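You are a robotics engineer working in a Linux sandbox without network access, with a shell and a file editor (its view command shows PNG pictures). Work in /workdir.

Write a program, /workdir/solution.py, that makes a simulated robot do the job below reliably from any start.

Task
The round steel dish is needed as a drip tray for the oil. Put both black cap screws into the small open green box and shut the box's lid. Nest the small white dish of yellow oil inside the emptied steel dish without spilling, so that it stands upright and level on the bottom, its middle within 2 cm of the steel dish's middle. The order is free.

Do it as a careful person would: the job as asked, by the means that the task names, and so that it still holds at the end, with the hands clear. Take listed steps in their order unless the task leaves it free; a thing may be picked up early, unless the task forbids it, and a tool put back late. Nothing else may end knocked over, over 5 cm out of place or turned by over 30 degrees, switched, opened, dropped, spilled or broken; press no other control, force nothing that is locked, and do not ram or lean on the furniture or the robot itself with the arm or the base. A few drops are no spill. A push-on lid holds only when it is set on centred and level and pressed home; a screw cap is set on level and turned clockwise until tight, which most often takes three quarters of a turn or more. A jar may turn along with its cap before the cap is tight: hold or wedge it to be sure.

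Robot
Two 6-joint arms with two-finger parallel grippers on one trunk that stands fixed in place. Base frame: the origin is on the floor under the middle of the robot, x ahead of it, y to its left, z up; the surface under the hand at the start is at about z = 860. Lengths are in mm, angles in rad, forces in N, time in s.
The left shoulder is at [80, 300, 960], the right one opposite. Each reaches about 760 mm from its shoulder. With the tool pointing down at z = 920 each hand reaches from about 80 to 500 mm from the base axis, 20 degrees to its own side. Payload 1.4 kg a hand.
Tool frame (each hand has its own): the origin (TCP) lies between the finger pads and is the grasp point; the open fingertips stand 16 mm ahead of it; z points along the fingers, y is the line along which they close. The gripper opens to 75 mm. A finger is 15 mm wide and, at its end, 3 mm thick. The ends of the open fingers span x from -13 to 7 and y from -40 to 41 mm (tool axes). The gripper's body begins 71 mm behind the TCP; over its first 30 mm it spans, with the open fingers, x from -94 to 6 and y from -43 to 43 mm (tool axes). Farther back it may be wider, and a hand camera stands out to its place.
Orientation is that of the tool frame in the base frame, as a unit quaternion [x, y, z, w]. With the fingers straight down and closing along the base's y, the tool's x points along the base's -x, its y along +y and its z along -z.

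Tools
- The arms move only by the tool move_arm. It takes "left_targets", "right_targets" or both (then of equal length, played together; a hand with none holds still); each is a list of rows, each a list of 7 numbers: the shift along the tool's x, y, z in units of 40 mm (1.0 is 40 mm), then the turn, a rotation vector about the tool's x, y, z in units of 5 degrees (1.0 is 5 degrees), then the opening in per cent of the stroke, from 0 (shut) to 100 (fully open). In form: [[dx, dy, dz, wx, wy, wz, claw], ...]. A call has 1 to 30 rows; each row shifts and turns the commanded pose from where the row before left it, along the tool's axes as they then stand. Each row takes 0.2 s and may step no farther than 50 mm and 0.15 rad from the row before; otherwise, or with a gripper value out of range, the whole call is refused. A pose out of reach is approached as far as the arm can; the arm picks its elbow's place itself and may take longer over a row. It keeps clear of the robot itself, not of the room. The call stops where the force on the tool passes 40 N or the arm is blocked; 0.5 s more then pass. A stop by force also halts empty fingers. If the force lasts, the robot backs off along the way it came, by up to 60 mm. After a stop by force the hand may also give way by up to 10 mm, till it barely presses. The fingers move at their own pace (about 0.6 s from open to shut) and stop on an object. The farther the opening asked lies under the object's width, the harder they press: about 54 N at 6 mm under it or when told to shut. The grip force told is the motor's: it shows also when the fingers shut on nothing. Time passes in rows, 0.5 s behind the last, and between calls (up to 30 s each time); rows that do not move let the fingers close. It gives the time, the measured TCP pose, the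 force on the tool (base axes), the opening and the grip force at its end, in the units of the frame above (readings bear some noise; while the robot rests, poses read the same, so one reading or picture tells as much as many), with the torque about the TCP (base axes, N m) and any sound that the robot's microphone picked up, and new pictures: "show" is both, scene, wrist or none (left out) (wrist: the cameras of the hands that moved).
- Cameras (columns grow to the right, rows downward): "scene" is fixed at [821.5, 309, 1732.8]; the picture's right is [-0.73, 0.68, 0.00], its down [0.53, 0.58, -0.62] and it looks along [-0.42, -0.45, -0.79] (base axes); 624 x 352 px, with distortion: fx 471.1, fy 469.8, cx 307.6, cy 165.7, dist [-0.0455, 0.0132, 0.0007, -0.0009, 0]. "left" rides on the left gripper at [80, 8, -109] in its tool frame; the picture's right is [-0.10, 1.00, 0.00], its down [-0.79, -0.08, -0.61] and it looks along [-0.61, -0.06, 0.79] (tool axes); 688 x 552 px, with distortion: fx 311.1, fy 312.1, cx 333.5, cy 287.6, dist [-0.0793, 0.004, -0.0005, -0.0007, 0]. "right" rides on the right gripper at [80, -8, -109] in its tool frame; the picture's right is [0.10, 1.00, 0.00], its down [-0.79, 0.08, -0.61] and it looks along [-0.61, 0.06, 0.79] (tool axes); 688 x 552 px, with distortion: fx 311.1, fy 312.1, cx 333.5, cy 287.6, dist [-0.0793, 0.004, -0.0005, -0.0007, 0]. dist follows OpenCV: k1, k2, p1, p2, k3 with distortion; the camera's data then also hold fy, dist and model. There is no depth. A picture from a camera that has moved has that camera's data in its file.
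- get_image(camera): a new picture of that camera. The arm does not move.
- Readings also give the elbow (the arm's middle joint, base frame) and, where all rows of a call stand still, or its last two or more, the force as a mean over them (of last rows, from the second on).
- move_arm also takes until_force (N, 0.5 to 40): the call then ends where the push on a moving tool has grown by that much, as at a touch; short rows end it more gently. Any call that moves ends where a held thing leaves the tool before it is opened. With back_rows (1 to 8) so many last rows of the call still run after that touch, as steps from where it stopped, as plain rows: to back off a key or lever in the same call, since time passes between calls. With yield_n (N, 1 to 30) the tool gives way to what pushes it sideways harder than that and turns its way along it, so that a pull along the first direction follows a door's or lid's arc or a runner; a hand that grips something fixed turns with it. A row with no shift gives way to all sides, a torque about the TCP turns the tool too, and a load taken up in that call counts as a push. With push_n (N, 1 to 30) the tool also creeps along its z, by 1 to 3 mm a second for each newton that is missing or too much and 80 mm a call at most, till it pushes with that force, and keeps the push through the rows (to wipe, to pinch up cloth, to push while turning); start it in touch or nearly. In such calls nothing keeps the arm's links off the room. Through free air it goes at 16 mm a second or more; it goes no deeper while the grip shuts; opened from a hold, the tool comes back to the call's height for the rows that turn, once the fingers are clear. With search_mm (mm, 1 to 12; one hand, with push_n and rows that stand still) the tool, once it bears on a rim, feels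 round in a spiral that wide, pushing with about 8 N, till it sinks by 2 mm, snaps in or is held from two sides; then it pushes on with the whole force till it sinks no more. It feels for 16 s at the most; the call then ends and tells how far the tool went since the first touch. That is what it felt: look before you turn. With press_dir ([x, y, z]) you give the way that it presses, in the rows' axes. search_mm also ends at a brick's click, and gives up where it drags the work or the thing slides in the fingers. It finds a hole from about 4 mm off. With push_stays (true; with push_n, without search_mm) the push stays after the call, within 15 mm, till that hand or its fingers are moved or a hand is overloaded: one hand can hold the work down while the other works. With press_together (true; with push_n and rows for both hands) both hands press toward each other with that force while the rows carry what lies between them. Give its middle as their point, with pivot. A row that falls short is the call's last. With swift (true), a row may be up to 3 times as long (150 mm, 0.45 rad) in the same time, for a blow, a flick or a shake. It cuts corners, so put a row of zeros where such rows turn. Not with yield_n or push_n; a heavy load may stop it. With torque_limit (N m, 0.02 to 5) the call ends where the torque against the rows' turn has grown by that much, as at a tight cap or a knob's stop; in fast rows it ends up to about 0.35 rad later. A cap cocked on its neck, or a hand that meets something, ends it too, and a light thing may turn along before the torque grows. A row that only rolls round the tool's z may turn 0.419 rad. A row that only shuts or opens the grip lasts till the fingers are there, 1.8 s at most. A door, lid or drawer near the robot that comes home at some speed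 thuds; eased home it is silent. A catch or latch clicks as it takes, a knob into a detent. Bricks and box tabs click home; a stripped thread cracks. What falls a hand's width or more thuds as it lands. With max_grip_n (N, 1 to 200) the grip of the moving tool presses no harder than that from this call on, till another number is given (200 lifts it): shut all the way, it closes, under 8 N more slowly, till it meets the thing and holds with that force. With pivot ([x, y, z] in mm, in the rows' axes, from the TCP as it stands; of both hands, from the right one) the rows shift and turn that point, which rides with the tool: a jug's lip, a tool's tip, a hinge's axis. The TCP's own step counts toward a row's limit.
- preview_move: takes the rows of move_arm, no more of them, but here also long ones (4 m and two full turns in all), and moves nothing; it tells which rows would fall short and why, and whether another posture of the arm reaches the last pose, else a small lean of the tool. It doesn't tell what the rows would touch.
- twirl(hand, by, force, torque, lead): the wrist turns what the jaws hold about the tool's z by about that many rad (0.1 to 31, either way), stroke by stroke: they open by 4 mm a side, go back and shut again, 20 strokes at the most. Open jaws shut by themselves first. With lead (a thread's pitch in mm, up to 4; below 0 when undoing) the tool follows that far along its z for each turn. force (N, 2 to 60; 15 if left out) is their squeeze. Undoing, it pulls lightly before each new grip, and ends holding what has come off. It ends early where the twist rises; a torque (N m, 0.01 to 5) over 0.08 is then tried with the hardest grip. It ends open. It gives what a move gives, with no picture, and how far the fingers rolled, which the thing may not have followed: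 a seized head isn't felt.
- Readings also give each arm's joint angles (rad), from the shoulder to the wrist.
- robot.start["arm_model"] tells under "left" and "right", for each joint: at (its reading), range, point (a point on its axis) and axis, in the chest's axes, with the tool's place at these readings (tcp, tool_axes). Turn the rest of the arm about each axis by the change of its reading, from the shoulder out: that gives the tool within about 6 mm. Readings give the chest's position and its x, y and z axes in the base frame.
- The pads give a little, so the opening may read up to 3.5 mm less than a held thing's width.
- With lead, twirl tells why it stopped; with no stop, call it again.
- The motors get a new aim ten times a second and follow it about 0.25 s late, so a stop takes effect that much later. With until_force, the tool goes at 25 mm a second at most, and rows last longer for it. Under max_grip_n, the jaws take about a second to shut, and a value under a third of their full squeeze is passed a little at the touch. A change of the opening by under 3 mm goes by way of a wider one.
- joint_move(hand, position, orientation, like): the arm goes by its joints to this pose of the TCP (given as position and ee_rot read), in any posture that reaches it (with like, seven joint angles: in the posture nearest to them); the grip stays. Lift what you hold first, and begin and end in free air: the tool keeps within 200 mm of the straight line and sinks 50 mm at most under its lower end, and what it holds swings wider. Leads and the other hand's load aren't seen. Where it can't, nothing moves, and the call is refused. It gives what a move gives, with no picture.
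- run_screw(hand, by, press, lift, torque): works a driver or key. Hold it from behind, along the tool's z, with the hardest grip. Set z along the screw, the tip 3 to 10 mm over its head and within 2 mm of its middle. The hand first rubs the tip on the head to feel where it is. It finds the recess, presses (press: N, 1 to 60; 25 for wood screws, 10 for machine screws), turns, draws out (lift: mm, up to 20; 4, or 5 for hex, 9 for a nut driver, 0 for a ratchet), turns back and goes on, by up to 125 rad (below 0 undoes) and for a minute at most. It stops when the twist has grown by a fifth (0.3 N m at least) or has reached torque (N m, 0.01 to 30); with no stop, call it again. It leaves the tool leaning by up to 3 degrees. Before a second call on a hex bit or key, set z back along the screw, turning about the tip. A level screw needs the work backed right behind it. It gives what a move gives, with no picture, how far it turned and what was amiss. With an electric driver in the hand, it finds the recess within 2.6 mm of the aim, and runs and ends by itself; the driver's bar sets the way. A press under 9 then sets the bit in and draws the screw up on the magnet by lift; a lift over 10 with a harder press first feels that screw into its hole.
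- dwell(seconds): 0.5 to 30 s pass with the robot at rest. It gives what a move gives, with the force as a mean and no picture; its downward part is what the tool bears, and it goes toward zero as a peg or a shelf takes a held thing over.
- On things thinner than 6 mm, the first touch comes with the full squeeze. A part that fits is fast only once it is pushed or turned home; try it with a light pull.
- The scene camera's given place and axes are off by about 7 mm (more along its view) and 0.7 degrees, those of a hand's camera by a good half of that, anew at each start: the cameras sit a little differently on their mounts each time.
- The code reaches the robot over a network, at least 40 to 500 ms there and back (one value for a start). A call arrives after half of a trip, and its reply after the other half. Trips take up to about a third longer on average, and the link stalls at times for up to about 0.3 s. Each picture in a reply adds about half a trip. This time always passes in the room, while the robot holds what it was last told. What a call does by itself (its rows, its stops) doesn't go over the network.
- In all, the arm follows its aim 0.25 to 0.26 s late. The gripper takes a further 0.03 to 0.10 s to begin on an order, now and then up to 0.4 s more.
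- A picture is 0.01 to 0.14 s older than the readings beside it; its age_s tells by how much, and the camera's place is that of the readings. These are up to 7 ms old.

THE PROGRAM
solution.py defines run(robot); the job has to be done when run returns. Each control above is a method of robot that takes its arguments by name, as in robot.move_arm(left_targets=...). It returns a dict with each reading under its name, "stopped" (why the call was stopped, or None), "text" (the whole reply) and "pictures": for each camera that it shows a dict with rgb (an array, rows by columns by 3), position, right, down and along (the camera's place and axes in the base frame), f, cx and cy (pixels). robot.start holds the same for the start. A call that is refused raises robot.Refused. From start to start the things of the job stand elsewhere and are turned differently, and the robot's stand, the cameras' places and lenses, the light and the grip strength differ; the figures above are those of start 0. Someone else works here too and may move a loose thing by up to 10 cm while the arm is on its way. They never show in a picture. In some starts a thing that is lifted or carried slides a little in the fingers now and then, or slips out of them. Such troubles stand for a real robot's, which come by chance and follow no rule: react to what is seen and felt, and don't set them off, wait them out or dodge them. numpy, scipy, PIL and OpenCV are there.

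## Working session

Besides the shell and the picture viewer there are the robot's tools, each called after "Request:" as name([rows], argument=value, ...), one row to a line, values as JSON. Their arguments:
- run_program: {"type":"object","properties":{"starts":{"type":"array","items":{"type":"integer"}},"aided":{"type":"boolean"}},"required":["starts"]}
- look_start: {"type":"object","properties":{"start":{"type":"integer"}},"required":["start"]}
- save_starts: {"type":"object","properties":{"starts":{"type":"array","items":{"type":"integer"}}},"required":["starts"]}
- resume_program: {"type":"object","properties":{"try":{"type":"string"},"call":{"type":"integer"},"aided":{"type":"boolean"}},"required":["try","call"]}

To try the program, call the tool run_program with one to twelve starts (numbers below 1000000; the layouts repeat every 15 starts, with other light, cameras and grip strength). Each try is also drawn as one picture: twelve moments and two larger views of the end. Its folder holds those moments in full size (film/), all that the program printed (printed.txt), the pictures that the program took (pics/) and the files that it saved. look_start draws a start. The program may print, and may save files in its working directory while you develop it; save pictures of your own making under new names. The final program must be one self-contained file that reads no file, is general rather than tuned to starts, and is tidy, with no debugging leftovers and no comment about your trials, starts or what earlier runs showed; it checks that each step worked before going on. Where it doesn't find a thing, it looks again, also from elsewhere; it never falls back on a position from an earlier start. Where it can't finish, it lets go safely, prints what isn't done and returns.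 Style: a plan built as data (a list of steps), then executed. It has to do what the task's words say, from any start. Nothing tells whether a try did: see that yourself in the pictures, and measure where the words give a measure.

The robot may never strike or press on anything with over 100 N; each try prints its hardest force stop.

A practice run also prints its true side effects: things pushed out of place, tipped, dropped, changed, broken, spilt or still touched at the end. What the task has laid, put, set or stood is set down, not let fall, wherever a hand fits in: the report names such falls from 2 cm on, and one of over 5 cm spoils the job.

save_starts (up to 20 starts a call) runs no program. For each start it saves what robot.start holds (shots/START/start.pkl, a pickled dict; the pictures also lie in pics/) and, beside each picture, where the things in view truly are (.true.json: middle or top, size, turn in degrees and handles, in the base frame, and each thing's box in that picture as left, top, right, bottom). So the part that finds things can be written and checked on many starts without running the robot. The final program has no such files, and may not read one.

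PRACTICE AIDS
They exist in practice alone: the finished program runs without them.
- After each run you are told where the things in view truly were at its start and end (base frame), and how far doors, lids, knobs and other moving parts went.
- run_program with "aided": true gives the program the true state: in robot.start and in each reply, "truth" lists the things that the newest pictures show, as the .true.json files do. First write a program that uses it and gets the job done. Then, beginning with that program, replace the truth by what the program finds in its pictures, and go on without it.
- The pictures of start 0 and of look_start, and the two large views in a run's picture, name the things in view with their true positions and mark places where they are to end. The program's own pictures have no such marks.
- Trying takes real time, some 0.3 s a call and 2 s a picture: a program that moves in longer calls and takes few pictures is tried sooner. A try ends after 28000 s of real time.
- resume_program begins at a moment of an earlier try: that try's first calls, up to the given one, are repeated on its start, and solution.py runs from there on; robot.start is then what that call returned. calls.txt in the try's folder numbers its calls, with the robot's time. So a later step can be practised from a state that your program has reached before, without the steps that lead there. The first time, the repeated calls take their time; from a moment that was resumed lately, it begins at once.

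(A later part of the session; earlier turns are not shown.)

```bash
cd /workdir && cat src/a_head.py src/b_view.py src/c_find.py
```

```text
"""Screws from the steel dish into the green box, lid shut, the bowl of oil nested in the steel dish.

The arms' readings are off by millimetres and degrees, so every thing is found by fitting its shape to a
hand camera's picture just before it is touched. Such a fit also tells the hand's level: how far it truly
leans about x and y, and how much higher it truly is, than it reads.
"""
from collections import namedtuple
from itertools import islice, product, takewhile

import cv2
import numpy as np
from scipy.ndimage import gaussian_filter1d, maximum_filter, minimum_filter
from scipy.spatial.transform import Rotation

# Shapes, in mm. Heights are over the bench; circles are given as radius and height.
BENCH = 860.0
UP = np.array([0.0, 0.0, 1.0])
STEEL_FLOOR = 14.0
STEEL_RIM, STEEL_MOUTH, STEEL_FLOOR_EDGE = (75.0, 42.0), (72.5, 43.0), (63.9, 12.6)
BOWL_WALL = ((42.6, 29.0), (38.8, 15.0), (31.0, 6.0), (22.0, 0.0))
BOWL_RIM, BOWL_MOUTH, OIL_EDGE = (41.3, 29.5), (40.2, 29.5), (37.5, 21.4)
BOWL_SLOPE, THINNEST_WALL, THICKEST_WALL = 0.28, 0.8, 5.0
SCREW_HEAD, SCREW_SHANK, SCREW_LENGTH = 12.0, 6.2, 31.7
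BOX_HALF, BOX_DEPTH, BOX_HEIGHT, BOX_WALL, BOX_FLOOR = 28.0, 28.0, 54.2, 1.25, 2.0
LID_LENGTH, FLAP_AT, FLAP_DEPTH, FLAP_HALF = 56.3, 52.6, 9.6, 25.0
# Cross-sections of a finger: tool z, least and greatest tool x, thickness.
FINGER = np.array([[16.0, -6.0, 6.0, 2.8], [-10.0, -26.0, 6.8, 6.8], [-62.0, -54.0, 8.0, 22.5]])
# The finger's flared edge runs out into a heel: tool x, tool z, thickness.
HEEL = np.array([[-26.0, -10.0, 6.8], [-48.0, -33.0, 14.0], [-94.0, -43.0, 20.0]])
FINGERTIP, SCREW_PAD, RIM_PAD = np.array([[0.0, 0.0, 16.0], [-1.0, 0.0, 10.0], [-1.0, 0.0, 8.5]])
RELEASE, BOWL_OPENING, SKIM, CARRY = 8.0, 26.0, 14.0, 66.0
# The arm's links, and how far, in rad, each joint's command leads it before it follows.
BASE_LINK, UPPER_ARM, FOREARM, WRIST_LINK, WRIST_TO_TOOL = 20.0, 264.0, 252.2, 74.1, np.array([44.4, 0.0, 166.0])
PLAY = np.array([0.003, 0.0115, 0.004, 0.004, 0.002, 0.002])

NAMES = {"steel": "steel dish", "bowl": "bowl of oil", "box": "green box"}
LID_ANGLES = (2.1, 2.6, 1.4, 0.7, 0.0)

Fit = namedtuple("Fit", "state match count")
Screw = namedtuple("Screw", "foot axis rest fit score sound")
Load = namedtuple("Load", "name foot axis taken_at")


class Miss(Exception):
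    """Something did not work out this time."""


def turn(vector):
    return Rotation.from_rotvec(vector).as_matrix()


def heading(angle):
    return np.array([np.cos(angle), np.sin(angle), 0.0])


def unit(vector):
    return vector / np.linalg.norm(vector)


def at(place, height):
    """The point so high over a place on the bench."""
    return np.array([place[0], place[1], BENCH + height])


def apart(one, other):
    return np.hypot(one[0] - other[0], one[1] - other[1])


def ring(radius, height, count=72):
    angle = np.arange(count) * 2 * np.pi / count
    return np.c_[radius * np.cos(angle), radius * np.sin(angle), np.full(count, height)]


def block(xs, ys, zs):
    return np.array([[x, y, z] for x in xs for y in ys for z in zs], float)


# ---------------------------------------------------------------- shapes
# A shape turns a thing's numbers into convex parts, (corner points, paint), from the back to the front.

def finger_parts(width):
    parts = []
    for side in (-1, 1):
        cuts = [block((x0, x1), (side * width / 2, side * (width / 2 + thick)), (z,))
                for z, x0, x1, thick in FINGER]
        parts += [np.vstack(pair) for pair in zip(cuts, cuts[1:])]
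    return parts


def seen_through(mouth, disc, eye):
    """The outline of as much of a disc as shows from the eye through the round mouth above it."""
    points = ring(*disc)
    through = points + (eye - points) * (mouth[1] - disc[1]) / max(eye[2] - disc[1], mouth[1] - disc[1] + 3)
    out = np.hypot(through[:, 0], through[:, 1]) / mouth[0]
    points[out > 1] = np.c_[through[:, :2] / out[:, None], np.full(len(out), mouth[1])][out > 1]
    return points


def steel_shape(place, eye):
    foot = at(place, 0)
    return [(ring(*STEEL_RIM) + foot, "wall"),
            (seen_through(STEEL_MOUTH, STEEL_FLOOR_EDGE, eye - foot) + foot, "shine")]


def near_wall(place, eye):
    """The convex pieces of that side of the steel dish which hides its inside from the eye."""
    rim, base = (ring(STEEL_RIM[0] - 1, height, 36) + at(place, 0) for height in (STEEL_RIM[1] + 1, 0))
    facing = ((rim - at(place, 0)) * (eye - rim))[:, :2].sum(1) > 0
    return [np.vstack([rim[[index - 1, index]], base[[index - 1, index]]]) for index in np.flatnonzero(facing)]


def bowl_body(place, eye):
    foot = at(place, 0)
    return [(np.vstack([ring(*circle, 24) for circle in BOWL_WALL]) + foot, "glaze"),
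            (seen_through(BOWL_MOUTH, OIL_EDGE, eye - foot) + foot, "oil")]


def bowl_shape(place, eye):
    foot = at(place, 0)
    return [(ring(*BOWL_RIM) + foot, "rim"), (seen_through(BOWL_MOUTH, OIL_EDGE, eye - foot) + foot, "oil")]


def screw_parts(foot, axis):
    """A screw by the middle of its head's face and the direction of its shank."""
    side = unit(np.cross(axis, [0.6, 0.7, 0.39]))
    axes = np.array([side, np.cross(axis, side), axis])
    head = np.vstack([ring(SCREW_HEAD, 0, 24), ring(SCREW_HEAD, 1, 24), ring(SCREW_SHANK, 7, 24)])
    shank = np.vstack([ring(SCREW_SHANK, 6, 24), ring(SCREW_SHANK, SCREW_LENGTH - 0.5, 24)])
    return [(points @ axes + foot, "black") for points in (head, shank)]


def on_head(numbers, floor):
    """Foot and axis of a screw that stands on a floor, by its x and y."""
    return at(numbers, floor), UP


def on_tip(numbers, floor):
    return at(numbers, floor + SCREW_LENGTH), -UP


def on_side(numbers, floor):
    """Foot and axis of a screw that lies on a floor, by its x, y and heading."""
    return at(numbers, floor + SCREW_HEAD) - 10 * heading(numbers[2]), unit(heading(numbers[2]) - 0.18 * UP)


def box_frames(box):
    """Frames of the box (x along the hinge, y away from it) and of its lid (y from the hinge to the flap)."""
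    foot, axes = at(box, 0), turn(box[2] * UP)
    return foot, axes, foot + axes @ [0, -BOX_DEPTH, BOX_HEIGHT + 0.5], axes @ turn([box[3], 0, 0])


def box_shape(box, eye):
    foot, axes, hinge, lid_axes = box_frames(box)
    across, along = np.array([-BOX_HALF, BOX_HALF]), np.array([-BOX_DEPTH, BOX_DEPTH])
    inset = np.array([BOX_WALL, -BOX_WALL])
    body = [(block(across, along, (0, BOX_HEIGHT)) @ axes.T + foot, "green"),
            (block(across + inset, along + inset, (BOX_HEIGHT,)) @ axes.T + foot, "card")]
    lid, label, flap = (points @ lid_axes.T + hinge for points in (
        block(across, (0, LID_LENGTH), (-0.5, 0.5)),
        block(across + 3 * inset, (3, LID_LENGTH - 3), (0.5,)),
        block((-FLAP_HALF, FLAP_HALF), (FLAP_AT,), (0, -FLAP_DEPTH))))
    if (eye - hinge) @ lid_axes[:, 2] < 0:
        return body + [(lid, "card"), (flap, "green")]
    top = [(lid, "green"), (label, "label")]
    return body + [(flap, "green")] + top if box[3] > 0.2 else body + top


# ---------------------------------------------------------------- pictures

class View:
    """A picture, freed of distortion and colour cast, with the camera that took it.

    A state is the camera's level followed by a shape's numbers, of which the first two are its place."""
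    BORDER = 40

    def __init__(self, picture):
        rgb = picture["rgb"]
        lens = np.array([[picture["f"], 0, picture["cx"]],
                         [0, picture.get("fy", picture["f"]), picture["cy"]], [0, 0, 1.0]])
        self.lens = lens + [[0, 0, self.BORDER], [0, 0, self.BORDER], [0, 0, 0]]
        size = (rgb.shape[1] + 2 * self.BORDER, rgb.shape[0] + 2 * self.BORDER)
        maps = cv2.initUndistortRectifyMap(lens, np.array(picture.get("dist", np.zeros(5)), float),
                                           None, self.lens, size, cv2.CV_32FC1)
        self.clear = cv2.remap(np.ones(rgb.shape[:2], np.uint8), *maps, cv2.INTER_NEAREST) > 0
        pixels = rgb[::4, ::4].reshape(-1, 3).astype(float)
        light = pixels.sum(1)
        bright = pixels[(light >= np.percentile(light, 70)) & (light <= np.percentile(light, 92))]
        self.rgb = cv2.remap(rgb.astype(np.float32), *maps, cv2.INTER_CUBIC, borderMode=cv2.BORDER_REPLICATE)
        self.rgb /= np.maximum(np.median(bright, 0), 1).astype(np.float32)
        self.eye = self.pivot = np.array(picture["position"], float)
        self.axes = Rotation.from_matrix(np.array([picture[k] for k in ("right", "down", "along")]).T).as_matrix()
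        self.close, self.level, self.level_spread = False, np.zeros(3), np.array([0.003, 0.003, 2.0])
        self.sort_paints()

    def sort_paints(self):
        """A paint's shade drops at its outline; its cover tells, from -1 to 1, whether a pixel has that paint."""
        red, green, blue = cv2.split(cv2.GaussianBlur(self.rgb, (0, 0), 0.6))
        grey = self.grey = (red + green + blue) / 3
        yellow = cv2.GaussianBlur((red + green) / 2 - blue, (0, 0), 0.6)
        self.shade = {"wall": -grey, "shine": grey, "black": -np.minimum(grey, 0.7), "oil": -blue,
                      "rim": red + 2 * np.clip(yellow, -0.02, 0.05),
                      "green": 3 * (green - red) - 0.5 * grey, "card": 2 * (red - green) - grey}
        red, green, blue = np.log(np.maximum(cv2.split(cv2.GaussianBlur(self.rgb, (0, 0), 0.9)), 0) + 0.06)
        tests = {"green": [(green - red - 0.10) / 0.06, (green - blue) / 0.04],
                 "card": [(red - green - 0.08) / 0.06, (red - blue - 0.14) / 0.08, (0.75 - grey) / 0.1],
                 "oil": [(green - blue - 0.10) / 0.06, (0.06 + 0.15 * (green - blue) - (red - green)) / 0.04,
                         (red - green + 0.08) / 0.04, (grey - 0.3) / 0.1],
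                 "glaze": [(yellow - 0.03) / 0.02, (grey - 0.45) / 0.1, (0.12 - green + blue) / 0.04],
                 "rust": [(red - blue - 0.10) / 0.06, (0.55 - red + blue) / 0.1, (red - green - 0.04) / 0.03,
                          (grey - 0.25) / 0.1],
                 "black": [(0.30 - grey) / 0.06, (0.16 - abs(red - blue)) / 0.06, (0.16 - abs(red - green)) / 0.06]}
        self.cover = {paint: np.clip(np.min(values, 0), -1, 1).astype(np.float32) for paint, values in tests.items()}

    def camera(self, level=None):
        """The camera's place and axes, put right by a level."""
        level = self.level if level is None else level
        lean = turn([level[0], level[1], 0])
        return self.pivot + lean @ (self.eye - self.pivot) + level[2] * UP, lean @ self.axes

    def project(self, points, level=None):
        eye, axes = self.camera(level)
        rays = (points - eye) @ axes @ self.lens.T
        return rays[..., :2] / np.maximum(rays[..., 2:], 15.0)

    def locate(self, pixel, height):
        """Where the ray through a pixel meets a height over the bench."""
        eye, axes = self.camera()
        ray = axes @ np.linalg.solve(self.lens, [*pixel, 1.0])
        return eye + ray * (BENCH + height - eye[2]) / min(ray[2], -0.02)

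    def sample(self, image, pixels):
        spots = np.ascontiguousarray(pixels, np.float32).reshape(-1, pixels.shape[-2], 2)
        smooth = image.dtype == np.float32
        values = cv2.remap(image if smooth else image.astype(np.uint8), spots, None,
                           cv2.INTER_LINEAR if smooth else cv2.INTER_NEAREST)
        return values.reshape(pixels.shape[:-1])

    def hide(self, parts, margin=4):
        mask = np.zeros(self.clear.shape, np.uint8)
        for points in parts:
            fill(mask, self.project(points), 1)
        self.clear = self.clear & (cv2.dilate(mask, np.ones((2 * margin + 1,) * 2, np.uint8)) == 0)

    def blobs(self, paint, height, least, most):
        """Places of the patches of a paint whose areas, in square mm, lie between two bounds; largest first."""
        mask = ((self.cover[paint] > 0) & self.clear).astype(np.uint8)
        _, _, stats, middles = cv2.connectedComponentsWithStats(mask)
        found = []
        for area, middle in zip(stats[1:, cv2.CC_STAT_AREA], middles[1:]):
            if area > 8:
                place = self.locate(middle, height)
                size = area * (np.linalg.norm(place - self.eye) / self.lens[0, 0]) ** 2
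                if least < size < most and in_workspace(place):
                    found.append((size, place[:2]))
        return [place for _, place in sorted(found, key=lambda item: -item[0])]

    def overlap(self, shape, state):
        """The summed cover of the pixels under a shape's parts, each for its own paint, and their number."""
        parts = shape(state[3:], self.camera(state)[0])
        outlines = [self.project(points, state) for points, _ in parts]
        corners = np.vstack(outlines)
        low = np.clip(corners.min(0), 0, np.array(self.clear.shape[::-1]) - 1).astype(int)
        high = np.clip(corners.max(0) + 2, low + 1, self.clear.shape[::-1]).astype(int)
        window = np.s_[low[1]:high[1], low[0]:high[0]]
        canvas = np.zeros(self.clear[window].shape, np.uint8)
        paints = list({paint for _, paint in parts} & set(self.cover))
        for outline, (_, paint) in zip(outlines, parts):
            fill(canvas, outline - low, paints.index(paint) + 1 if paint in paints else 0)
        canvas *= self.clear[window]
        chosen = [self.cover[paint][window][canvas == index] for index, paint in enumerate(paints, 1)]
        return sum(c.sum() for c in chosen), sum(c.size for c in chosen)

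    def moves(self, state):
        """Steps in a state: across the line of sight and, for a camera of doubtful level, along it and round it."""
        middle = at(state[3:], 25)
        ray = unit(middle - self.eye)
        side = unit(np.cross(ray, UP))
        ahead = np.cross(UP, side)
        if self.level_spread[2] < 3:
            steps = [np.r_[0, 0, 0, 8 * way[:2]] for way in (side, ahead)]
        else:
            steps = [np.r_[0, 0, -shift[2], shift[:2]] for shift in (8 * side, 8 * np.cross(ray, side), 12 * ray)]
            for lean in (0.06 * side, 0.06 * ahead) if self.level_spread[0] > 0.02 else ():
                swing = np.cross(lean, middle - self.pivot)
                steps.append(np.r_[lean[:2], -swing[2], swing[:2]])
        return [np.r_[step, np.zeros(len(state) - 5)] for step in steps]

    def plausible(self, state):
        return np.all(abs(state[:3] - self.level) < 3 * self.level_spread)

    def climb(self, shape, state, steps=(), rounds=3):
        """Moves a shape, in ever smaller steps, till it covers its paints best; steps are for its further numbers."""
        moves = self.moves(state)[:5 if rounds > 3 else 3]
        moves += [np.r_[np.zeros(5), row] for row in np.diag(steps) if row.any()]
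        best = self.overlap(shape, state)[0]
        for scale in 0.5 ** np.arange(rounds):
            for _ in range(8):
                before = best
                for move in moves:
                    for trial in (state + scale * move, state - scale * move):
                        value = self.overlap(shape, trial)[0] if self.plausible(trial) else best
                        if value > best:
                            best, state = value, trial
                            break
                if best == before:
                    break
        return best, state

    def outline(self, parts, level):
        """Visible spots on the parts' outlines: the corners between which they lie, where, normals and paints."""
        outlines = [self.project(points, level) for points, _ in parts]
        canvas = np.zeros(self.clear.shape, np.uint8)
        for index, outline in enumerate(outlines, 1):
            fill(canvas, outline, index)
        paints = np.array([""] + [paint for _, paint in parts])
        corners, found, first = np.vstack(outlines), [], 0
        for index, outline in enumerate(outlines, 1):
            a = cv2.convexHull(outline.astype(np.float32), returnPoints=False)[:, 0] + first
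            b, first = np.roll(a, -1), first + len(outline)
            ends = np.r_[0, np.cumsum(np.linalg.norm(corners[b] - corners[a], axis=1))]
            if paints[index] not in self.shade or ends[-1] < 8:
                continue
            run = np.arange(1, ends[-1], np.clip(ends[-1] / 120, 2.5, 50))
            side = np.searchsorted(ends, run) - 1
            share = (run - ends[side]) / np.diff(ends)[side]
            a, b = a[side], b[side]
            step = corners[b] - corners[a]
            spot, normal = corners[a] + share[:, None] * step, step[:, ::-1] * [1, -1] / np.diff(ends)[side, None]
            inner, outer = self.sample(canvas, spot - 1.5 * normal), self.sample(canvas, spot + 2.5 * normal)
            seen = (inner <= index) & (outer < index) & (paints[outer] != paints[index])
            seen &= self.sample(self.clear, spot) > 0
            found.append([v[seen] for v in (a, b, share, normal, np.full(len(a), paints[index]))])
        return [np.concatenate(column) for column in zip(*found)] if found else [[]] * 5

    def gaps(self, spots, normal, paints, reach):
        """How far from each spot, along its normal, the picture has the edge, and how sure that is."""
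        blur, offsets = max(reach / 4, 0.5), np.arange(-1.5 * reach - 3, 1.5 * reach + 3.1, 0.5)
        lines = spots[:, None] + offsets[:, None] * normal[:, None]
        profile = np.zeros(lines.shape[:2])
        for paint in set(paints):
            for slide in (-1, 0, 1):
                beside = lines + slide * normal[:, None, ::-1] * [1, -1]
                profile[paints == paint] += self.sample(self.shade[paint], beside[paints == paint]) / 3
        drop = -5 * np.hypot(blur, 1.1) * gaussian_filter1d(profile, 2 * blur, order=1, mode="nearest")
        drop[paints == "rim"] = -24 * gaussian_filter1d(profile[paints == "rim"], 2.4, order=2, mode="nearest")
        peak = np.zeros_like(drop)
        peak[:, 1:-1] = drop[:, 1:-1] * (drop[:, 1:-1] >= np.maximum(drop[:, :-2], drop[:, 2:]))
        peak *= self.sample(self.clear, lines) * (abs(offsets) <= reach + 0.5)
        best = np.argmax(np.minimum(peak, 0.2 + 0.2 * peak) * np.exp(-0.7 * (offsets / reach) ** 2), 1)
        best, rows = np.clip(best, 1, len(offsets) - 2), np.arange(len(spots))
        before, top, after = (drop[rows, best + k] for k in (-1, 0, 1))
        fine = 0.25 * np.clip((after - before) / np.maximum(2 * top - before - after, 1e-6), -1, 1)
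        return offsets[best] + fine, np.clip(peak[rows, best] / 0.08, 0, 1) ** 2

    def fit(self, shape, state, spread, reaches):
        """Moves a shape, and the camera's level, till its outline lies on the picture's edges."""
        prior, sigma = np.r_[self.level, state[3:]], np.r_[self.level_spread, spread]
        for reach in reaches:
            eye = self.camera(state)[0]
            a, b, share, normal, paints = self.outline(shape(state[3:], eye), state)
            if len(a) < 12:
                return Fit(state, 0.0, len(a))

            def spots(numbers):
                corners = self.project(np.vstack([points for points, _ in shape(numbers[3:], eye)]), numbers)
                return corners[a] + share[:, None] * (corners[b] - corners[a])

            here = spots(state)
            gap, trust = self.gaps(here, normal, paints, reach)
            steps = np.diag(np.minimum(sigma, 1.0) * 1e-3)
            slope = np.array([((spots(state + s) - here) * normal).sum(1) / s.sum() for s in steps]).T
            slope[abs(slope * sigma) > 1e4] = 0
            change = np.zeros(len(state))
            for scale in (reach, reach / 2, reach / 3, reach / 3):
                weight = trust / (1 + ((gap - slope @ change) / scale) ** 2) ** 2 / (1.5 + scale) ** 2
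                change = np.linalg.solve(slope.T @ (slope * weight[:, None]) + np.diag(sigma ** -2.0),
                                         slope.T @ (weight * gap) + (prior - state) / sigma ** 2)
            state = state + change
        return Fit(state, np.mean(trust * (abs(gap - slope @ change) < 1.2)) * self.plausible(state), len(a))

    def best_fit(self, shape, starts, spread, enough=0.9):
        """The best of the fits from some states and, while that matches poorly, from states around it."""
        def worth(fit):
            return fit.match ** 2 * fit.count

        reaches = (8, 6, 4, 3, 2, 2) if self.close else (3, 2, 2)
        best = max((self.fit(shape, start, spread, reaches) for start in starts), key=worth)
        for _ in range(3 if self.close else 0):
            before = best
            for move in self.moves(best.state)[::-1]:
                for way in (0.6, -0.6):
                    if 0.25 < best.match < enough:
                        best = max(best, self.fit(shape, best.state + way * move, spread, reaches[1:]), key=worth)
            if worth(best) < 1.1 * worth(before):
                break
        return best


def in_workspace(place):
    return (place[..., 0] > 250) & (np.hypot(place[..., 0] - 60, abs(place[..., 1]) - 300) < 790)


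def fill(canvas, outline, value):
    hull = cv2.convexHull(np.clip(outline, -4000, 4000).astype(np.float32))
    cv2.fillConvexPoly(canvas, np.round(hull * 16).astype(np.int32), int(value), shift=4)


# ---------------------------------------------------------------- finding the things
# Each finder gives the best fit of its thing, near a place if that is given, or None.

def find_steel(view, near=None):
    """The steel dish shows as a dark arc of wall between the bright bench and its own rusty floor."""
    light = np.log(np.maximum(cv2.GaussianBlur(view.grey, (0, 0), 1.0), 0) + 0.1)
    rust = cv2.GaussianBlur((view.cover["rust"] > 0).astype(np.float32), (0, 0), 1.5)

    def likeness(places, level):
        feet = np.c_[places, np.full(len(places), BENCH)][:, None]
        away = feet - view.eye
        far = (ring(1, 0, 32) * away).sum(-1) > -0.1 * np.linalg.norm(away[..., :2], axis=-1)
        spots = [view.project(feet + ring(*circle, 32), level)
                 for circle in ((84, 41), (70, 27), (52, 12), (34, 12), (16, 12))]
        bench, wall, floor = (view.sample(light, spot) for spot in spots[:3])
        far &= (view.sample(view.clear, spots[0]) > 0) & (view.sample(view.clear, spots[1]) > 0)
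        arc = np.clip((bench - wall) / 0.4, -0.5, 1) + 0.5 * np.clip((floor - wall) / 0.25, -1, 1) - (wall < -1.3)
        stains = view.sample(rust, np.concatenate(spots[3:], 1)).mean(1)
        return (arc * far).sum(1) / (far.sum(1) + 3) / 1.3 * np.clip(stains / 0.12, 0.6, 1)

    span = np.arange(-780, 781, 6.0)
    grid = np.stack(np.meshgrid(span + 600, span), -1).reshape(-1, 2)
    grid = grid[in_workspace(grid) & (True if near is None else apart(grid.T, near) < 170)]
    if not len(grid):
        return None
    starts = [np.r_[view.level, grid[np.argmax(likeness(grid, view.level))]]]
    if view.close:
        middle = at(starts[0][3:], 27)
        ray = middle + 65 * unit((middle - view.eye) * [1, 1, 0]) - view.eye
        starts = [starts[0] + share * np.r_[0, 0, -ray[2], ray[:2]] for share in np.arange(-0.21, 0.22, 0.07)]
        starts += [np.r_[view.level, near[:2]]] if near is not None else []
        starts = [view.fit(steel_shape, start, [30, 30], (18, 14, 10)).state for start in starts]
    fit = view.best_fit(steel_shape, starts, [30, 30], 0.85)
    sure = fit.match > 0.55 if view.close else fit.match > 0.45 and likeness(fit.state[None, 3:], fit.state)[0] > 0.6
    return fit if sure and fit.count > 50 else None


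def find_bowl(view, near=None):
    seeds = [seed for seed in view.blobs("oil", OIL_EDGE[1], 150, 9000) if near is None or apart(seed, near) < 170]
    rough = [view.climb(bowl_body, np.r_[view.level, seed], rounds=4) for seed in seeds[:4]]
    fits = [view.best_fit(bowl_shape, [state], [30, 30], 0.85) for score, state in rough if score > 0]
    for fit in sorted(fits, key=lambda fit: -fit.match):
        paint, area = view.overlap(bowl_body, fit.state)
        if fit.match > (0.6 if view.close else 0.35) and fit.count > 30 and paint > 0.1 * area:
            return fit
    return None


def find_box(view, near=None, angles=(2.1,)):
    """The box's numbers are its place, its turn and its lid's angle; the lid is sought near each of the angles."""
    seeds = []
    for seed in view.blobs("green", BOX_HEIGHT / 2, 250, 14000):
        if (near is None or apart(seed, near) < 190) and all(apart(seed, other) > 70 for other in seeds):
            seeds.append(seed)

    def search(guesses):
        rough = sorted((view.climb(box_shape, np.r_[view.level, guess], [0.2, 0], 2) for guess in guesses),
                       key=lambda item: -item[0])
        starts = [view.climb(box_shape, state, [0.15, 0.2], 4)[1] for _, state in rough[:4]]
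        fit = view.best_fit(box_shape, starts, [30, 30, 0.3, 0.3], 0.8)
        paint, area = view.overlap(box_shape, fit.state)
        sound = fit.match > 0.5 and fit.count > 25 and paint > 0.25 * area and -0.2 < fit.state[6] < 2.8
        return fit if sound else None

    fits = []
    if near is not None:
        fits.append(search([[*place, near[2], angle] for place in [near[:2]] + seeds[:1] for angle in angles]))
    if seeds and not any(fit and fit.match > 0.75 for fit in fits):
        fits.append(search([[*seed, yaw, angle] for seed in seeds[:3]
                            for yaw in np.arange(12) * np.pi / 6 for angle in angles]))
    return max(filter(None, fits), key=lambda fit: fit.match, default=None)


def fit_screw(view, guesses, floor, rest):
    """The screw, resting in a given way on a floor, that explains the picture best."""
    def shape(numbers, eye):
        return screw_parts(*rest(numbers, floor))

    spread = [15, 15, 0.4][:len(guesses[0])]
    rough = sorted((view.climb(shape, np.r_[view.level, guess], spread[2:]) for guess in guesses),
                   key=lambda item: -item[0])
    fit = view.best_fit(shape, [state for _, state in rough[:2]], spread, 0.75)
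    paint, area = view.overlap(shape, fit.state)
    sound = fit.match > 0.5 and fit.count > 13 and paint > 0.2 * area
    return Screw(*rest(fit.state[3:], floor), rest, fit, fit.match ** 2 * paint, sound)


def find_screws(view, floor, wanted, likely):
    """The screws on a floor, at places for which wanted is true; in doubt they rest in the likely way."""
    found, clear = [], view.clear
    for seed in [seed for seed in view.blobs("black", floor + 12, 90, 2200) if wanted(seed)][:5]:
        for _ in range(2):
            lying = fit_screw(view, [[*seed, yaw] for yaw in np.arange(6) * np.pi / 3], floor, on_side)
            standing = [fit_screw(view, [seed, lying.fit.state[3:5]], floor, rest) for rest in (on_head, on_tip)]
            screw = max([lying, *standing], key=lambda screw: screw.score * (1.5 if screw.rest is likely else 1))
            if not (screw.sound and wanted(screw.foot)):
                break
            found.append(screw)
            view.hide([points for points, _ in screw_parts(screw.foot, screw.axis)], 2)
    view.clear = clear
    return found
```

```bash
cd /workdir && cat src/d_hand.py src/e_room.py src/f_ways.py
```

```text
# ---------------------------------------------------------------- the hands
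# A pose is a position and a matrix whose columns are the tool's axes.

def aim(azimuth, tilt, roll=0.0):
    """Tool axes that lean from straight down toward an azimuth; at no roll the fingers close across it."""
    return turn(azimuth * UP) @ turn([0, -tilt, 0]) @ np.diag([-1.0, 1.0, -1.0]) @ turn([0, 0, roll])


def spin_between(axes, other):
    return Rotation.from_matrix(axes.T @ other).as_rotvec()


def distance(pose, other):
    """How far two poses lie apart, a turn counted as its arc at 300 mm."""
    return max(np.linalg.norm(other[0] - pose[0]), 300 * np.linalg.norm(spin_between(pose[1], other[1])))


def between(pose, goal, step):
    """Poses on the straight way to a goal, at most a step apart."""
    count, spin = 1 + int(distance(pose, goal) / step), spin_between(pose[1], goal[1])
    return [(pose[0] + share * (goal[0] - pose[0]), pose[1] @ turn(share * spin))
            for share in np.arange(1, count + 1) / count]


def eased(commands):
    """The commands with their last steps drawn out into ever shorter ones, so that the arm stops without a bounce."""
    count = len(commands) - 1
    tail = min(count, 3)
    moments = np.r_[np.arange(count - tail), count - tail * np.linspace(1, 0, 2 * tail + 1) ** 2]
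    return np.transpose([np.interp(moments, np.arange(count + 1), angles) for angles in np.transpose(commands)])


def along_edges(points, step=4.0):
    """Points along the open line through some points."""
    return np.vstack([np.linspace(a, b, 2 + int(np.linalg.norm(b - a) / step)) for a, b in zip(points, points[1:])])


def body_parts(width):
    return [block((-94, 10), (-width / 2 - 25, width / 2 + 25), (-62, -90)), block((-94, 10), (-50, 50), (-65, -100))]


def hand_points(width):
    """Points on the fingers, the gripper's body, the camera and the wrist, in the tool frame."""
    lines = [along_edges(np.array([[cut[x], side * (width / 2 + outer * cut[3]), cut[0]] for cut in FINGER]))
             for side in (-1, 1) for x in (1, 2) for outer in (0, 1)]
    lines += [along_edges(np.array([[x, side * (width / 2 + outer * thick), z] for x, z, thick in HEEL]))
              for side in (-1, 1) for outer in (0, 0.5, 1)]
    lines += [along_edges(np.array([[-6, y, 16], [6, y, 16]])) for y in (-width / 2 - 2, width / 2 + 2)]
    half = max(50, width / 2 + 25)
    lines += [along_edges(np.array([[x, -half, -64], [x, half, -64]]), 10) for x in np.linspace(-94, 10, 8)]
    lines += [ring(22, 0, 12) @ turn(axis) + [88, 0, -116] for axis in np.pi / 2 * np.eye(3)]
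    lines += [along_edges(np.array([[10, 0, -110], [80, 0, -110]]), 10)]
    lines += [ring(50, z, 16) + [-44, 0, 0] for z in (-110, -150, -190)]
    return np.vstack(lines)


class Hand:
    def __init__(self, robot, side):
        self.robot, self.side, self.reading = robot, side, robot.start
        self.shoulder = np.array([60.0, 300.0 if side == "left" else -300.0, 960.0])
        self.level, self.levelled_at = np.zeros(3), None
        self.lead, self.expected = np.zeros(6), None
        self.opening, self.load = 75.0, None
        self.mount = self.find_mount(robot.start["pictures"][side])

    def read_pose(self):
        return (np.array(self.reading[self.side + "_position"], float),
                Rotation.from_quat(self.reading[self.side + "_ee_rot"]).as_matrix())

    @property
    def position(self):
        return self.read_pose()[0] + self.level[2] * UP

    @property
    def axes(self):
        return turn([*self.level[:2], 0]) @ self.read_pose()[1]

    @property
    def pose(self):
        return self.position, self.axes

    @property
    def width(self):
        return self.reading[self.side + "_grip_width"]

    def as_read(self, position, axes):
        return position - self.level[2] * UP, turn([*self.level[:2], 0]).T @ axes

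    def azimuth(self, place):
        return np.arctan2(place[1] - self.shoulder[1], place[0] - self.shoulder[0])

    def joints(self, position, axes):
        """The angles of base, upper arm, elbow and the wrist's pitch, swing and roll for a pose as it is read."""
        wrist = position - axes @ WRIST_TO_TOOL - self.shoulder
        out = unit(wrist * [1, 1, 0])
        side = np.cross(UP, out)
        link = unit(axes[:, 2] - side * (axes[:, 2] @ side))
        back, joint = np.cross(link, side), wrist - WRIST_LINK * link - BASE_LINK * out
        stretch = (joint @ joint - UPPER_ARM ** 2 - FOREARM ** 2) / (2 * UPPER_ARM * FOREARM)
        bend = np.arccos(np.clip(stretch, -1, 0.96))
        fore = np.arctan2(joint[2], joint @ out) - np.arctan2(np.sin(bend), FOREARM / UPPER_ARM + np.cos(bend))
        pitch = fore + np.pi / 2 - np.arctan2(link @ out, -link[2])
        swing, roll = np.arcsin(axes[:, 2] @ side), np.arctan2(axes[:, 1] @ back, -axes[:, 0] @ back)
        return np.array([np.arctan2(out[1], out[0]), fore + bend, bend, pitch, swing, roll])

    def pose_at(self, joints):
        base, upper, bend, pitch, swing, roll = joints
        rise = np.array([0.0, upper, upper - bend, upper - bend - pitch])
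        links = np.array([BASE_LINK, UPPER_ARM, FOREARM, WRIST_LINK])
        axes = aim(base, rise[3] + np.pi / 2) @ turn([-swing, 0, 0]) @ turn([0, 0, roll])
        wrist = self.shoulder + links @ np.cos(rise) * heading(base) + links @ np.sin(rise) * UP
        return wrist + axes @ WRIST_TO_TOOL, axes

    def reaches(self, position, axes, least_bend=0.4):
        """Whether the arm takes a pose with its elbow bent and its other joints inside their ranges."""
        base, _, bend, pitch, swing, roll = self.joints(*self.as_read(position, axes))
        in_range = abs(base) < 1.25 and -1.2 < pitch < 1.68 and abs(swing) < 1.25 and abs(roll) < 1.95
        return in_range and least_bend < bend < 2.2

    def leaned(self, position, axes):
        """The pose with the tool leaned outward as far as it takes to reach it."""
        outward = np.cross(heading(self.azimuth(position)), UP)
        choices = (turn(lean * outward) @ axes for lean in np.arange(0, 1.2, 0.04))
        return position, next((choice for choice in choices if self.reaches(position, choice)), axes)

    def find_mount(self, picture):
        """The camera's true place and axes in the tool frame, from the outlines of the fingers."""
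        view, (position, axes) = View(picture), self.read_pose()
        view.eye = view.pivot = axes.T @ (view.eye - position)
        view.axes, view.level_spread = axes.T @ view.axes, np.full(3, 1e-5)
        view.clear[int(view.lens[1, 2]) + 90:] = False

        def shape(error, eye):
            return [((points - eye) @ turn(error[3:]).T + eye + error[:3], "black")
                    for points in finger_parts(self.width)]

        error = view.fit(shape, np.zeros(9), [4, 4, 4, 0.004, 0.004, 0.004], (20, 14, 10, 8, 5, 3, 2)).state[3:]
        return view.eye - turn(error[3:]).T @ error[:3], turn(error[3:]).T @ view.axes

    def load_place(self):
        return self.position + self.axes @ self.load.foot

    def load_parts(self):
        """The convex parts of what is held, in the tool frame."""
        if self.load is None:
            return []
        if self.load.name == "screw":
            return [points for points, _ in screw_parts(self.load.foot, self.load.axis)]
        return [np.vstack([ring(*circle, 24) for circle in BOWL_WALL]) @ self.load.taken_at[1] + self.load.foot]

    def points(self):
        """Points on the hand and on what it holds, in the tool frame."""
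        return np.vstack([hand_points(max(self.opening, self.width)), *self.load_parts()])

    def look(self):
        """A view from the hand, with the hand itself and its load masked."""
        view = View(self.robot.get_image(camera=self.side)["pictures"][self.side])
        position, axes = self.read_pose()
        view.eye, view.axes, view.pivot = position + axes @ self.mount[0], axes @ self.mount[1], position
        doubt = min(0.25 + distance((position, axes), self.levelled_at) / 300, 1.0) if self.levelled_at else 1.0
        view.close, view.level, view.level_spread = True, self.level, doubt * np.array([0.05, 0.05, 8.0])
        parts = finger_parts(self.width) + body_parts(self.width) + self.load_parts()
        view.hide([points @ self.axes.T + self.position for points in parts])
        return view

    def adopt(self, view, level):
        """Takes over the level that a fit found in a view."""
        self.level = view.level = level
        self.levelled_at = self.read_pose()

    def holds(self):
        return self.width > (THINNEST_WALL if self.load.name == "bowl" else SCREW_SHANK)

    def run_rows(self, rows):
        for first in range(0, len(rows), 30):
            self.reading = self.robot.move_arm(**{self.side + "_targets": rows[first:first + 30]})
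            if self.load and not self.holds():
                raise Miss(f"the {self.load.name} slipped out of the fingers")
            if self.reading["stopped"]:
                raise Miss(f"the {self.side} arm was stopped: {self.reading['stopped']}")

    def move(self, poses, pace):
        """Goes through poses in straight lines, at so many mm a row.

        A joint follows only once its command leads it by its play, so that lead is turned where the joint turns."""
        pose = self.read_pose()
        joints = self.joints(*pose)
        if self.expected is not None:
            joints += 0.5 * np.clip(self.expected - joints, -0.01, 0.01)
        commands = [joints + self.lead]
        for goal in (self.as_read(*goal) for goal in poses):
            for index, step in enumerate(between(pose, goal, pace)):
                need = self.joints(*step) - joints
                moving = (need * self.lead > 0) | (abs(need) > 0.001)
                lead = np.where(moving, np.sign(need) * PLAY, self.lead)
                if index == 0 and np.any(lead != self.lead):
                    commands.append(joints + lead)
                joints, self.lead = joints + need * moving, lead
                commands.append(joints + lead)
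            pose = goal
        self.expected = joints
        course = [self.pose_at(command) for command in (eased(commands) if pace > 12 else commands)]
        course[1:] = [step for pair in zip(course, course[1:]) for step in between(*pair, 44.0)]
        self.run_rows([[*(axes.T @ (goal - position) / 40).tolist(),
                        *(np.degrees(spin_between(axes, goal_axes)) / 5).tolist(), self.opening / 0.75]
                       for (position, axes), (goal, goal_axes) in zip(course, course[1:])])

    def settle(self, pose, within, tries=4):
        """Goes to a pose nearby and makes up for what the soft joints leave of the way."""
        for _ in range(tries):
            if np.linalg.norm(self.position - pose[0]) > within or distance(self.pose, pose) > 8:
                self.move([pose], 10)

    def grip(self, opening):
        self.opening = float(min(opening, 75))
        self.run_rows([[0.0] * 6 + [self.opening / 0.75]] * 2)

    def take(self, name, foot, axis):
        """Notes what the fingers have got, by its foot and axis in the tool frame."""
        self.load = Load(name, foot, axis, self.pose)

    def release(self, opening):
        self.load = None
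        self.grip(opening)

# ---------------------------------------------------------------- keeping clear
# An obstacle is a list of posts: x, y, top and radius.

def posts(points, radius=1.0):
    return np.c_[points, np.full(len(points), radius)]


def steel_posts(place):
    return np.vstack([posts(ring(*circle, 120) + at(place, 0), 1.5) for circle in ((74, 42), (70, 28), (66, 17))]
                     + [posts([at(place, STEEL_FLOOR)], 66)])


def bowl_posts(place):
    return posts([at(place, BOWL_RIM[1] + 1)], BOWL_WALL[0][0])


def screw_posts(foot, axis):
    lying = np.hypot(axis[0], axis[1])
    return np.array([[*(foot + run * axis + radius * lying * UP), radius] for run, radius in
                     ((2, 12), (7, 8), (12, 6.5), (19, 6.5), (26, 6.5), (SCREW_LENGTH - 5 * lying, 6.5))])


def wall_posts(box):
    foot, axes, _, _ = box_frames(box)
    corners = np.array([[-1, -1], [1, -1], [1, 1], [-1, 1], [-1, -1]]) * [BOX_HALF - 1, BOX_DEPTH - 1]
    walls = along_edges(np.c_[corners, np.full(5, BOX_HEIGHT)], 2) @ axes.T + foot
    return np.vstack([posts(walls, 1.0), posts([at(box, BOX_FLOOR)], 27)])


def lid_posts(box):
    _, _, hinge, lid_axes = box_frames(box)
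    across = np.linspace(1 - BOX_HALF, BOX_HALF - 1, 19)
    lid = np.vstack([block(across, np.linspace(0, LID_LENGTH, 15), (0,)),
                     block(across[1:-1], (FLAP_AT,), np.linspace(0, -FLAP_DEPTH, 4))]) @ lid_axes.T + hinge
    return posts(lid)


class Terrain:
    """The heights of the obstacles over the bench, each widened by a margin and raised by a gap."""
    CORNER = np.array([100.0, -800.0])

    def __init__(self, obstacles, margin, gap=0.0):
        self.tops = np.full((1600, 900), BENCH + gap, np.float32)
        every = np.vstack([np.zeros((0, 4)), *obstacles])
        for x, y, top, radius in every[np.argsort(every[:, 2])]:
            middle = np.round(16 * ([x, y] - self.CORNER)).astype(int).tolist()
            cv2.circle(self.tops, middle, int(16 * (radius + margin)), float(top + gap), -1, shift=4)

    def lowest(self, places, points):
        """The least height, over each of the places, of an origin that carries points which must stay clear."""
        cells = np.round(np.asarray(places)[..., None, :2] + points[:, :2] - self.CORNER).astype(int)
        cells = np.clip(cells, 0, np.array(self.tops.shape[::-1]) - 1)
        return (self.tops[cells[..., 1], cells[..., 0]] - points[:, 2]).max(-1)

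    def clears(self, pose, points):
        return pose[0][2] >= self.lowest(pose[0], points @ pose[1].T)


# ---------------------------------------------------------------- choosing how to touch the things
# A course is a list of poses; in the first of them the hand hovers and takes its last look.

def raised(pose, height):
    return pose[0] + height * UP, pose[1]


def tool_choices(hand, position, swings, rolls, least_tilt=0.15, more=(0.0,)):
    """Tool axes for each swing off the arm's own direction and each roll, tilted as little as reaches a position."""
    for swing, roll in product(swings, rolls):
        azimuth = hand.azimuth(position) + swing
        tilts = (tilt for tilt in np.arange(least_tilt, 1.5, 0.05) if hand.reaches(position, aim(azimuth, tilt, roll)))
        for least in islice(tilts, 1):
            yield from (aim(azimuth, least + extra, roll) for extra in more)


def screw_points(foot, axis):
    return np.vstack([points[::2] for points, _ in screw_parts(foot, axis)] + [foot])


def screw_grasp(hand, foot, axis, obstacles):
    """The course that takes a screw by its upper end or, where it lies, across its shank or from end to end."""
    terrains, options = [Terrain(obstacles, margin, 2) for margin in (9, 5, 2)], []
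    if abs(axis[2]) > 0.9:
        ways = [(foot + 27 * axis, None, 36) if axis[2] > 0 else (foot + axis, None, 46)]
    else:
        ways = [(foot + 19 * axis, np.cross(UP, axis), 32), (foot + 16 * axis - 2 * UP, axis, 54)]
    for rank, (point, closing, widest) in enumerate(ways):
        for axes in tool_choices(hand, point + 50 * UP, np.linspace(-0.9, 0.9, 13), (0, -0.45, 0.45, -1.57, 1.57), 0.3):
            askew = abs(axes[2, 1]) if closing is None else np.linalg.norm(np.cross(axes[:, 1], closing))
            pose = point - axes @ SCREW_PAD, axes
            for opening in (widest, widest - 9) if askew < 0.45 and hand.reaches(*pose) else ():
                lifts = [terrain.lowest(pose[0], hand_points(opening) @ axes.T) - pose[0][2] for terrain in terrains]
                cost = 3 * askew + 0.5 * rank + 0.3 * sum(lift > 5 for lift in lifts) + 0.05 * (widest - opening)
                cost += np.arccos(-axes[2, 2]) + 0.5 * abs(hand.joints(*pose)[4])
                if lifts[-1] < 5:
                    options.append((cost, raised(pose, max(lifts[-1], 0)), opening))
    if not options:
        raise Miss("the fingers find no room at the screw")
    _, pose, hand.opening = min(options, key=lambda option: option[0])
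    return [raised(pose, 42), pose]


def screw_seat(hand, box, held, obstacles, inmates):
    """The course of a held screw in through the middle of the box and down at a side, leaving room for the next."""
    foot, box_axes, _, _ = box_frames(box)
    spots = block(np.arange(-12, 13, 3), np.arange(-12, 13, 3), (0,)) @ box_axes.T + foot
    for_hand, fingers = Terrain(obstacles + inmates, 3.5, 2), hand_points(hand.width + RELEASE)
    for_screw = Terrain([wall_posts(box), lid_posts(box)] + [inmate + [0, 0, 2, 4] for inmate in inmates], 1, 1)
    swings, rolls, ways, costs = np.linspace(-1.2, 1.2, 17), np.linspace(-1.6, 1.6, 11), [], []
    for axes in tool_choices(hand, at(box, 95), swings, rolls, more=(0, 0.15, 0.3)):
        screw = screw_points(*held) @ axes.T
        places = spots - (screw.min(0) + screw.max(0)) / 2
        heights = np.maximum(for_hand.lowest(places, fingers @ axes.T), for_screw.lowest(places, screw))
        falls = heights + screw[:, 2].min() - BENCH - BOX_FLOOR
        ways.append((axes, places, heights, falls))
        awkward = 10 * np.hypot(*(axes @ held[1])[:2]) + 4 * abs(hand.joints(foot, axes)[4])
        costs.append(np.maximum(falls, 4) + 3 * np.maximum(falls - 38, 0) + awkward)
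    if not ways:
        raise Miss("the box is out of reach")
    best, gaps = np.min(costs, 0), np.linalg.norm(spots[:, None] - spots, axis=-1)
    if inmates:
        spot = np.argmin(best - 0.1 * apart(spots.T, inmates[0][0]))
    else:
        pair = np.unravel_index(np.argmin(best[:, None] + best - 0.3 * gaps + 30 * (gaps < 27)), gaps.shape)
        spot = max(pair, key=lambda index: apart(spots[index], hand.shoulder))
    axes, places, heights, falls = ways[np.argmin(np.array(costs)[:, spot])]
    if falls[spot] > 49:
        raise Miss("the screw cannot be brought low enough into the box")
    door = min(np.flatnonzero(gaps[spot] < 13), key=lambda index: max(falls[index], 42) + apart(spots[index], foot))
    rim = heights[spot] - falls[spot] + BOX_HEIGHT - BOX_FLOOR
    inside = max(rim - 10, heights[door], heights[spot])
    steps = [(door, max(rim + 16, inside + 10)), (door, inside), (spot, inside), (spot, heights[spot])]
    return [(np.r_[places[index, :2], height], axes) for index, height in steps]


def over_lid(points, spots):
    """How far over each spot of the lid an origin stands when the points it carries touch the lid, in its axes."""
    places = spots[..., None, :] + points[:, :2] - [0, LID_LENGTH / 2]
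    over = np.all(abs(places) < [BOX_HALF, LID_LENGTH / 2], -1)
    return np.where(over, 0.5 - points[:, 2], -999.0).max(-1)


def lid_pushes(hand, hinge, lids, fineness):
    """Ways to push the lid through its frames, the squarest first: tool axes and the fingertip's places."""
    spots = np.stack(np.meshgrid(np.arange(-30, 31, 5.0), np.arange(20, 56, 5.0), indexing="ij"), -1)
    points, middle, options = hand_points(0) - FINGERTIP, hinge + lids[0] @ [0, 42, 0], []
    swings, rolls = np.linspace(-1.2, 1.2, 1 + 12 * fineness), np.linspace(-1.6, 1.6, 1 + 6 * fineness)
    for axes in tool_choices(hand, middle, swings, rolls, more=(0, 0.1 / fineness, 0.2 / fineness, 0.35 / fineness)):
        heights = np.array([over_lid(points @ axes.T @ lid, spots) for lid in lids])
        slope = (maximum_filter(heights, (1, 3, 3)) - minimum_filter(heights, (1, 3, 3))).max(0) / 10
        costs = np.hypot(1, slope) * 42 / np.minimum(spots[..., 1], 42) + abs(spots[..., 0]) / 80 + spots[..., 1] / 100
        costs += 0.3 * np.linalg.norm(spin_between(axes, aim(hand.azimuth(middle), 0.3)))
        costs[(heights.min(0) < -10) | (heights.max(0) > 45)] = np.inf
        for index in np.argsort(costs[1:-1, 1:-1], None)[:6]:
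            i, j = np.add(np.unravel_index(index, costs[1:-1, 1:-1].shape), 1)
            tips = [hinge + lid @ [*spots[i, j], height] for lid, height in zip(lids, heights[:, i, j])]
            options.append((costs[i, j], axes, tips))
    return [option[1:] for option in sorted(options, key=lambda option: option[0]) if option[0] < 4]


def lid_stroke(hand, box, end, obstacles):
    """The course on which the shut fingers come in behind the lid and push it to an angle."""
    hinge, lids = box_frames(box)[2], [box_frames([*box[:3], angle])[3] for angle in np.linspace(box[3], end, 6)]
    points, walls = hand_points(0), Terrain([wall_posts(box)], 4, 4)
    for gap, least_bend, fineness in ((14, 0.4, 1), (8, 0.3, 2), (5, 0.2, 3)):
        around = Terrain(obstacles, gap, gap)
        for axes, tips in lid_pushes(hand, hinge, lids, fineness):
            behind = tips[0] + gap * lids[0][:, 2]
            course = [(tip - axes @ FINGERTIP, axes) for tip in [behind - 40 * axes[:, 2], behind] + tips]
            if all(hand.reaches(*pose, least_bend) and around.clears(pose, points)
                   and walls.clears(raised(pose, 20 * (end < 0)), points) for pose in course):
                return course
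    raise Miss("the fingers find no way behind the lid")


def pinch_pose(foot, side, flip, lean):
    """The fingers lie along the bowl's wall on one of its sides and lean toward their straight edge."""
    inward = turn(side * UP) @ [-np.cos(BOWL_SLOPE), 0, np.sin(BOWL_SLOPE)]
    down = turn(side * UP) @ [-np.sin(BOWL_SLOPE), 0, -np.cos(BOWL_SLOPE)]
    axes = np.c_[np.cross(flip * inward, down), flip * inward, down] @ turn([0, -lean, 0])
    return foot + BOWL_RIM[0] * heading(side) + BOWL_RIM[1] * UP - axes @ RIM_PAD, axes


def bowl_pinch(hand, foot, steel, obstacles):
    """The course that pinches the bowl's wall above the oil, so that the bowl can stay level up to the steel dish."""
    terrain, options = Terrain(obstacles, 6, 6), []
    for side, flip, lean in product(np.arange(36) * np.pi / 18, (-1, 1), np.linspace(0.1, 1.0, 10)):
        pose = pinch_pose(foot, side, flip, lean)
        spots = (foot, at(foot, CARRY), at(steel, CARRY), at(steel, STEEL_FLOOR))
        if all(hand.reaches(pose[0] + spot - foot, pose[1], 0.5) for spot in spots):
            if terrain.clears(pose, hand_points(BOWL_OPENING)):
                options.append((abs(lean - 0.25) + 0.1 * abs(hand.joints(*pose)[4]), pose))
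    if not options:
        raise Miss("the bowl cannot be taken so that it stays level")
    pose = min(options, key=lambda option: option[0])[1]
    return [raised(pose, 45), pose]
```

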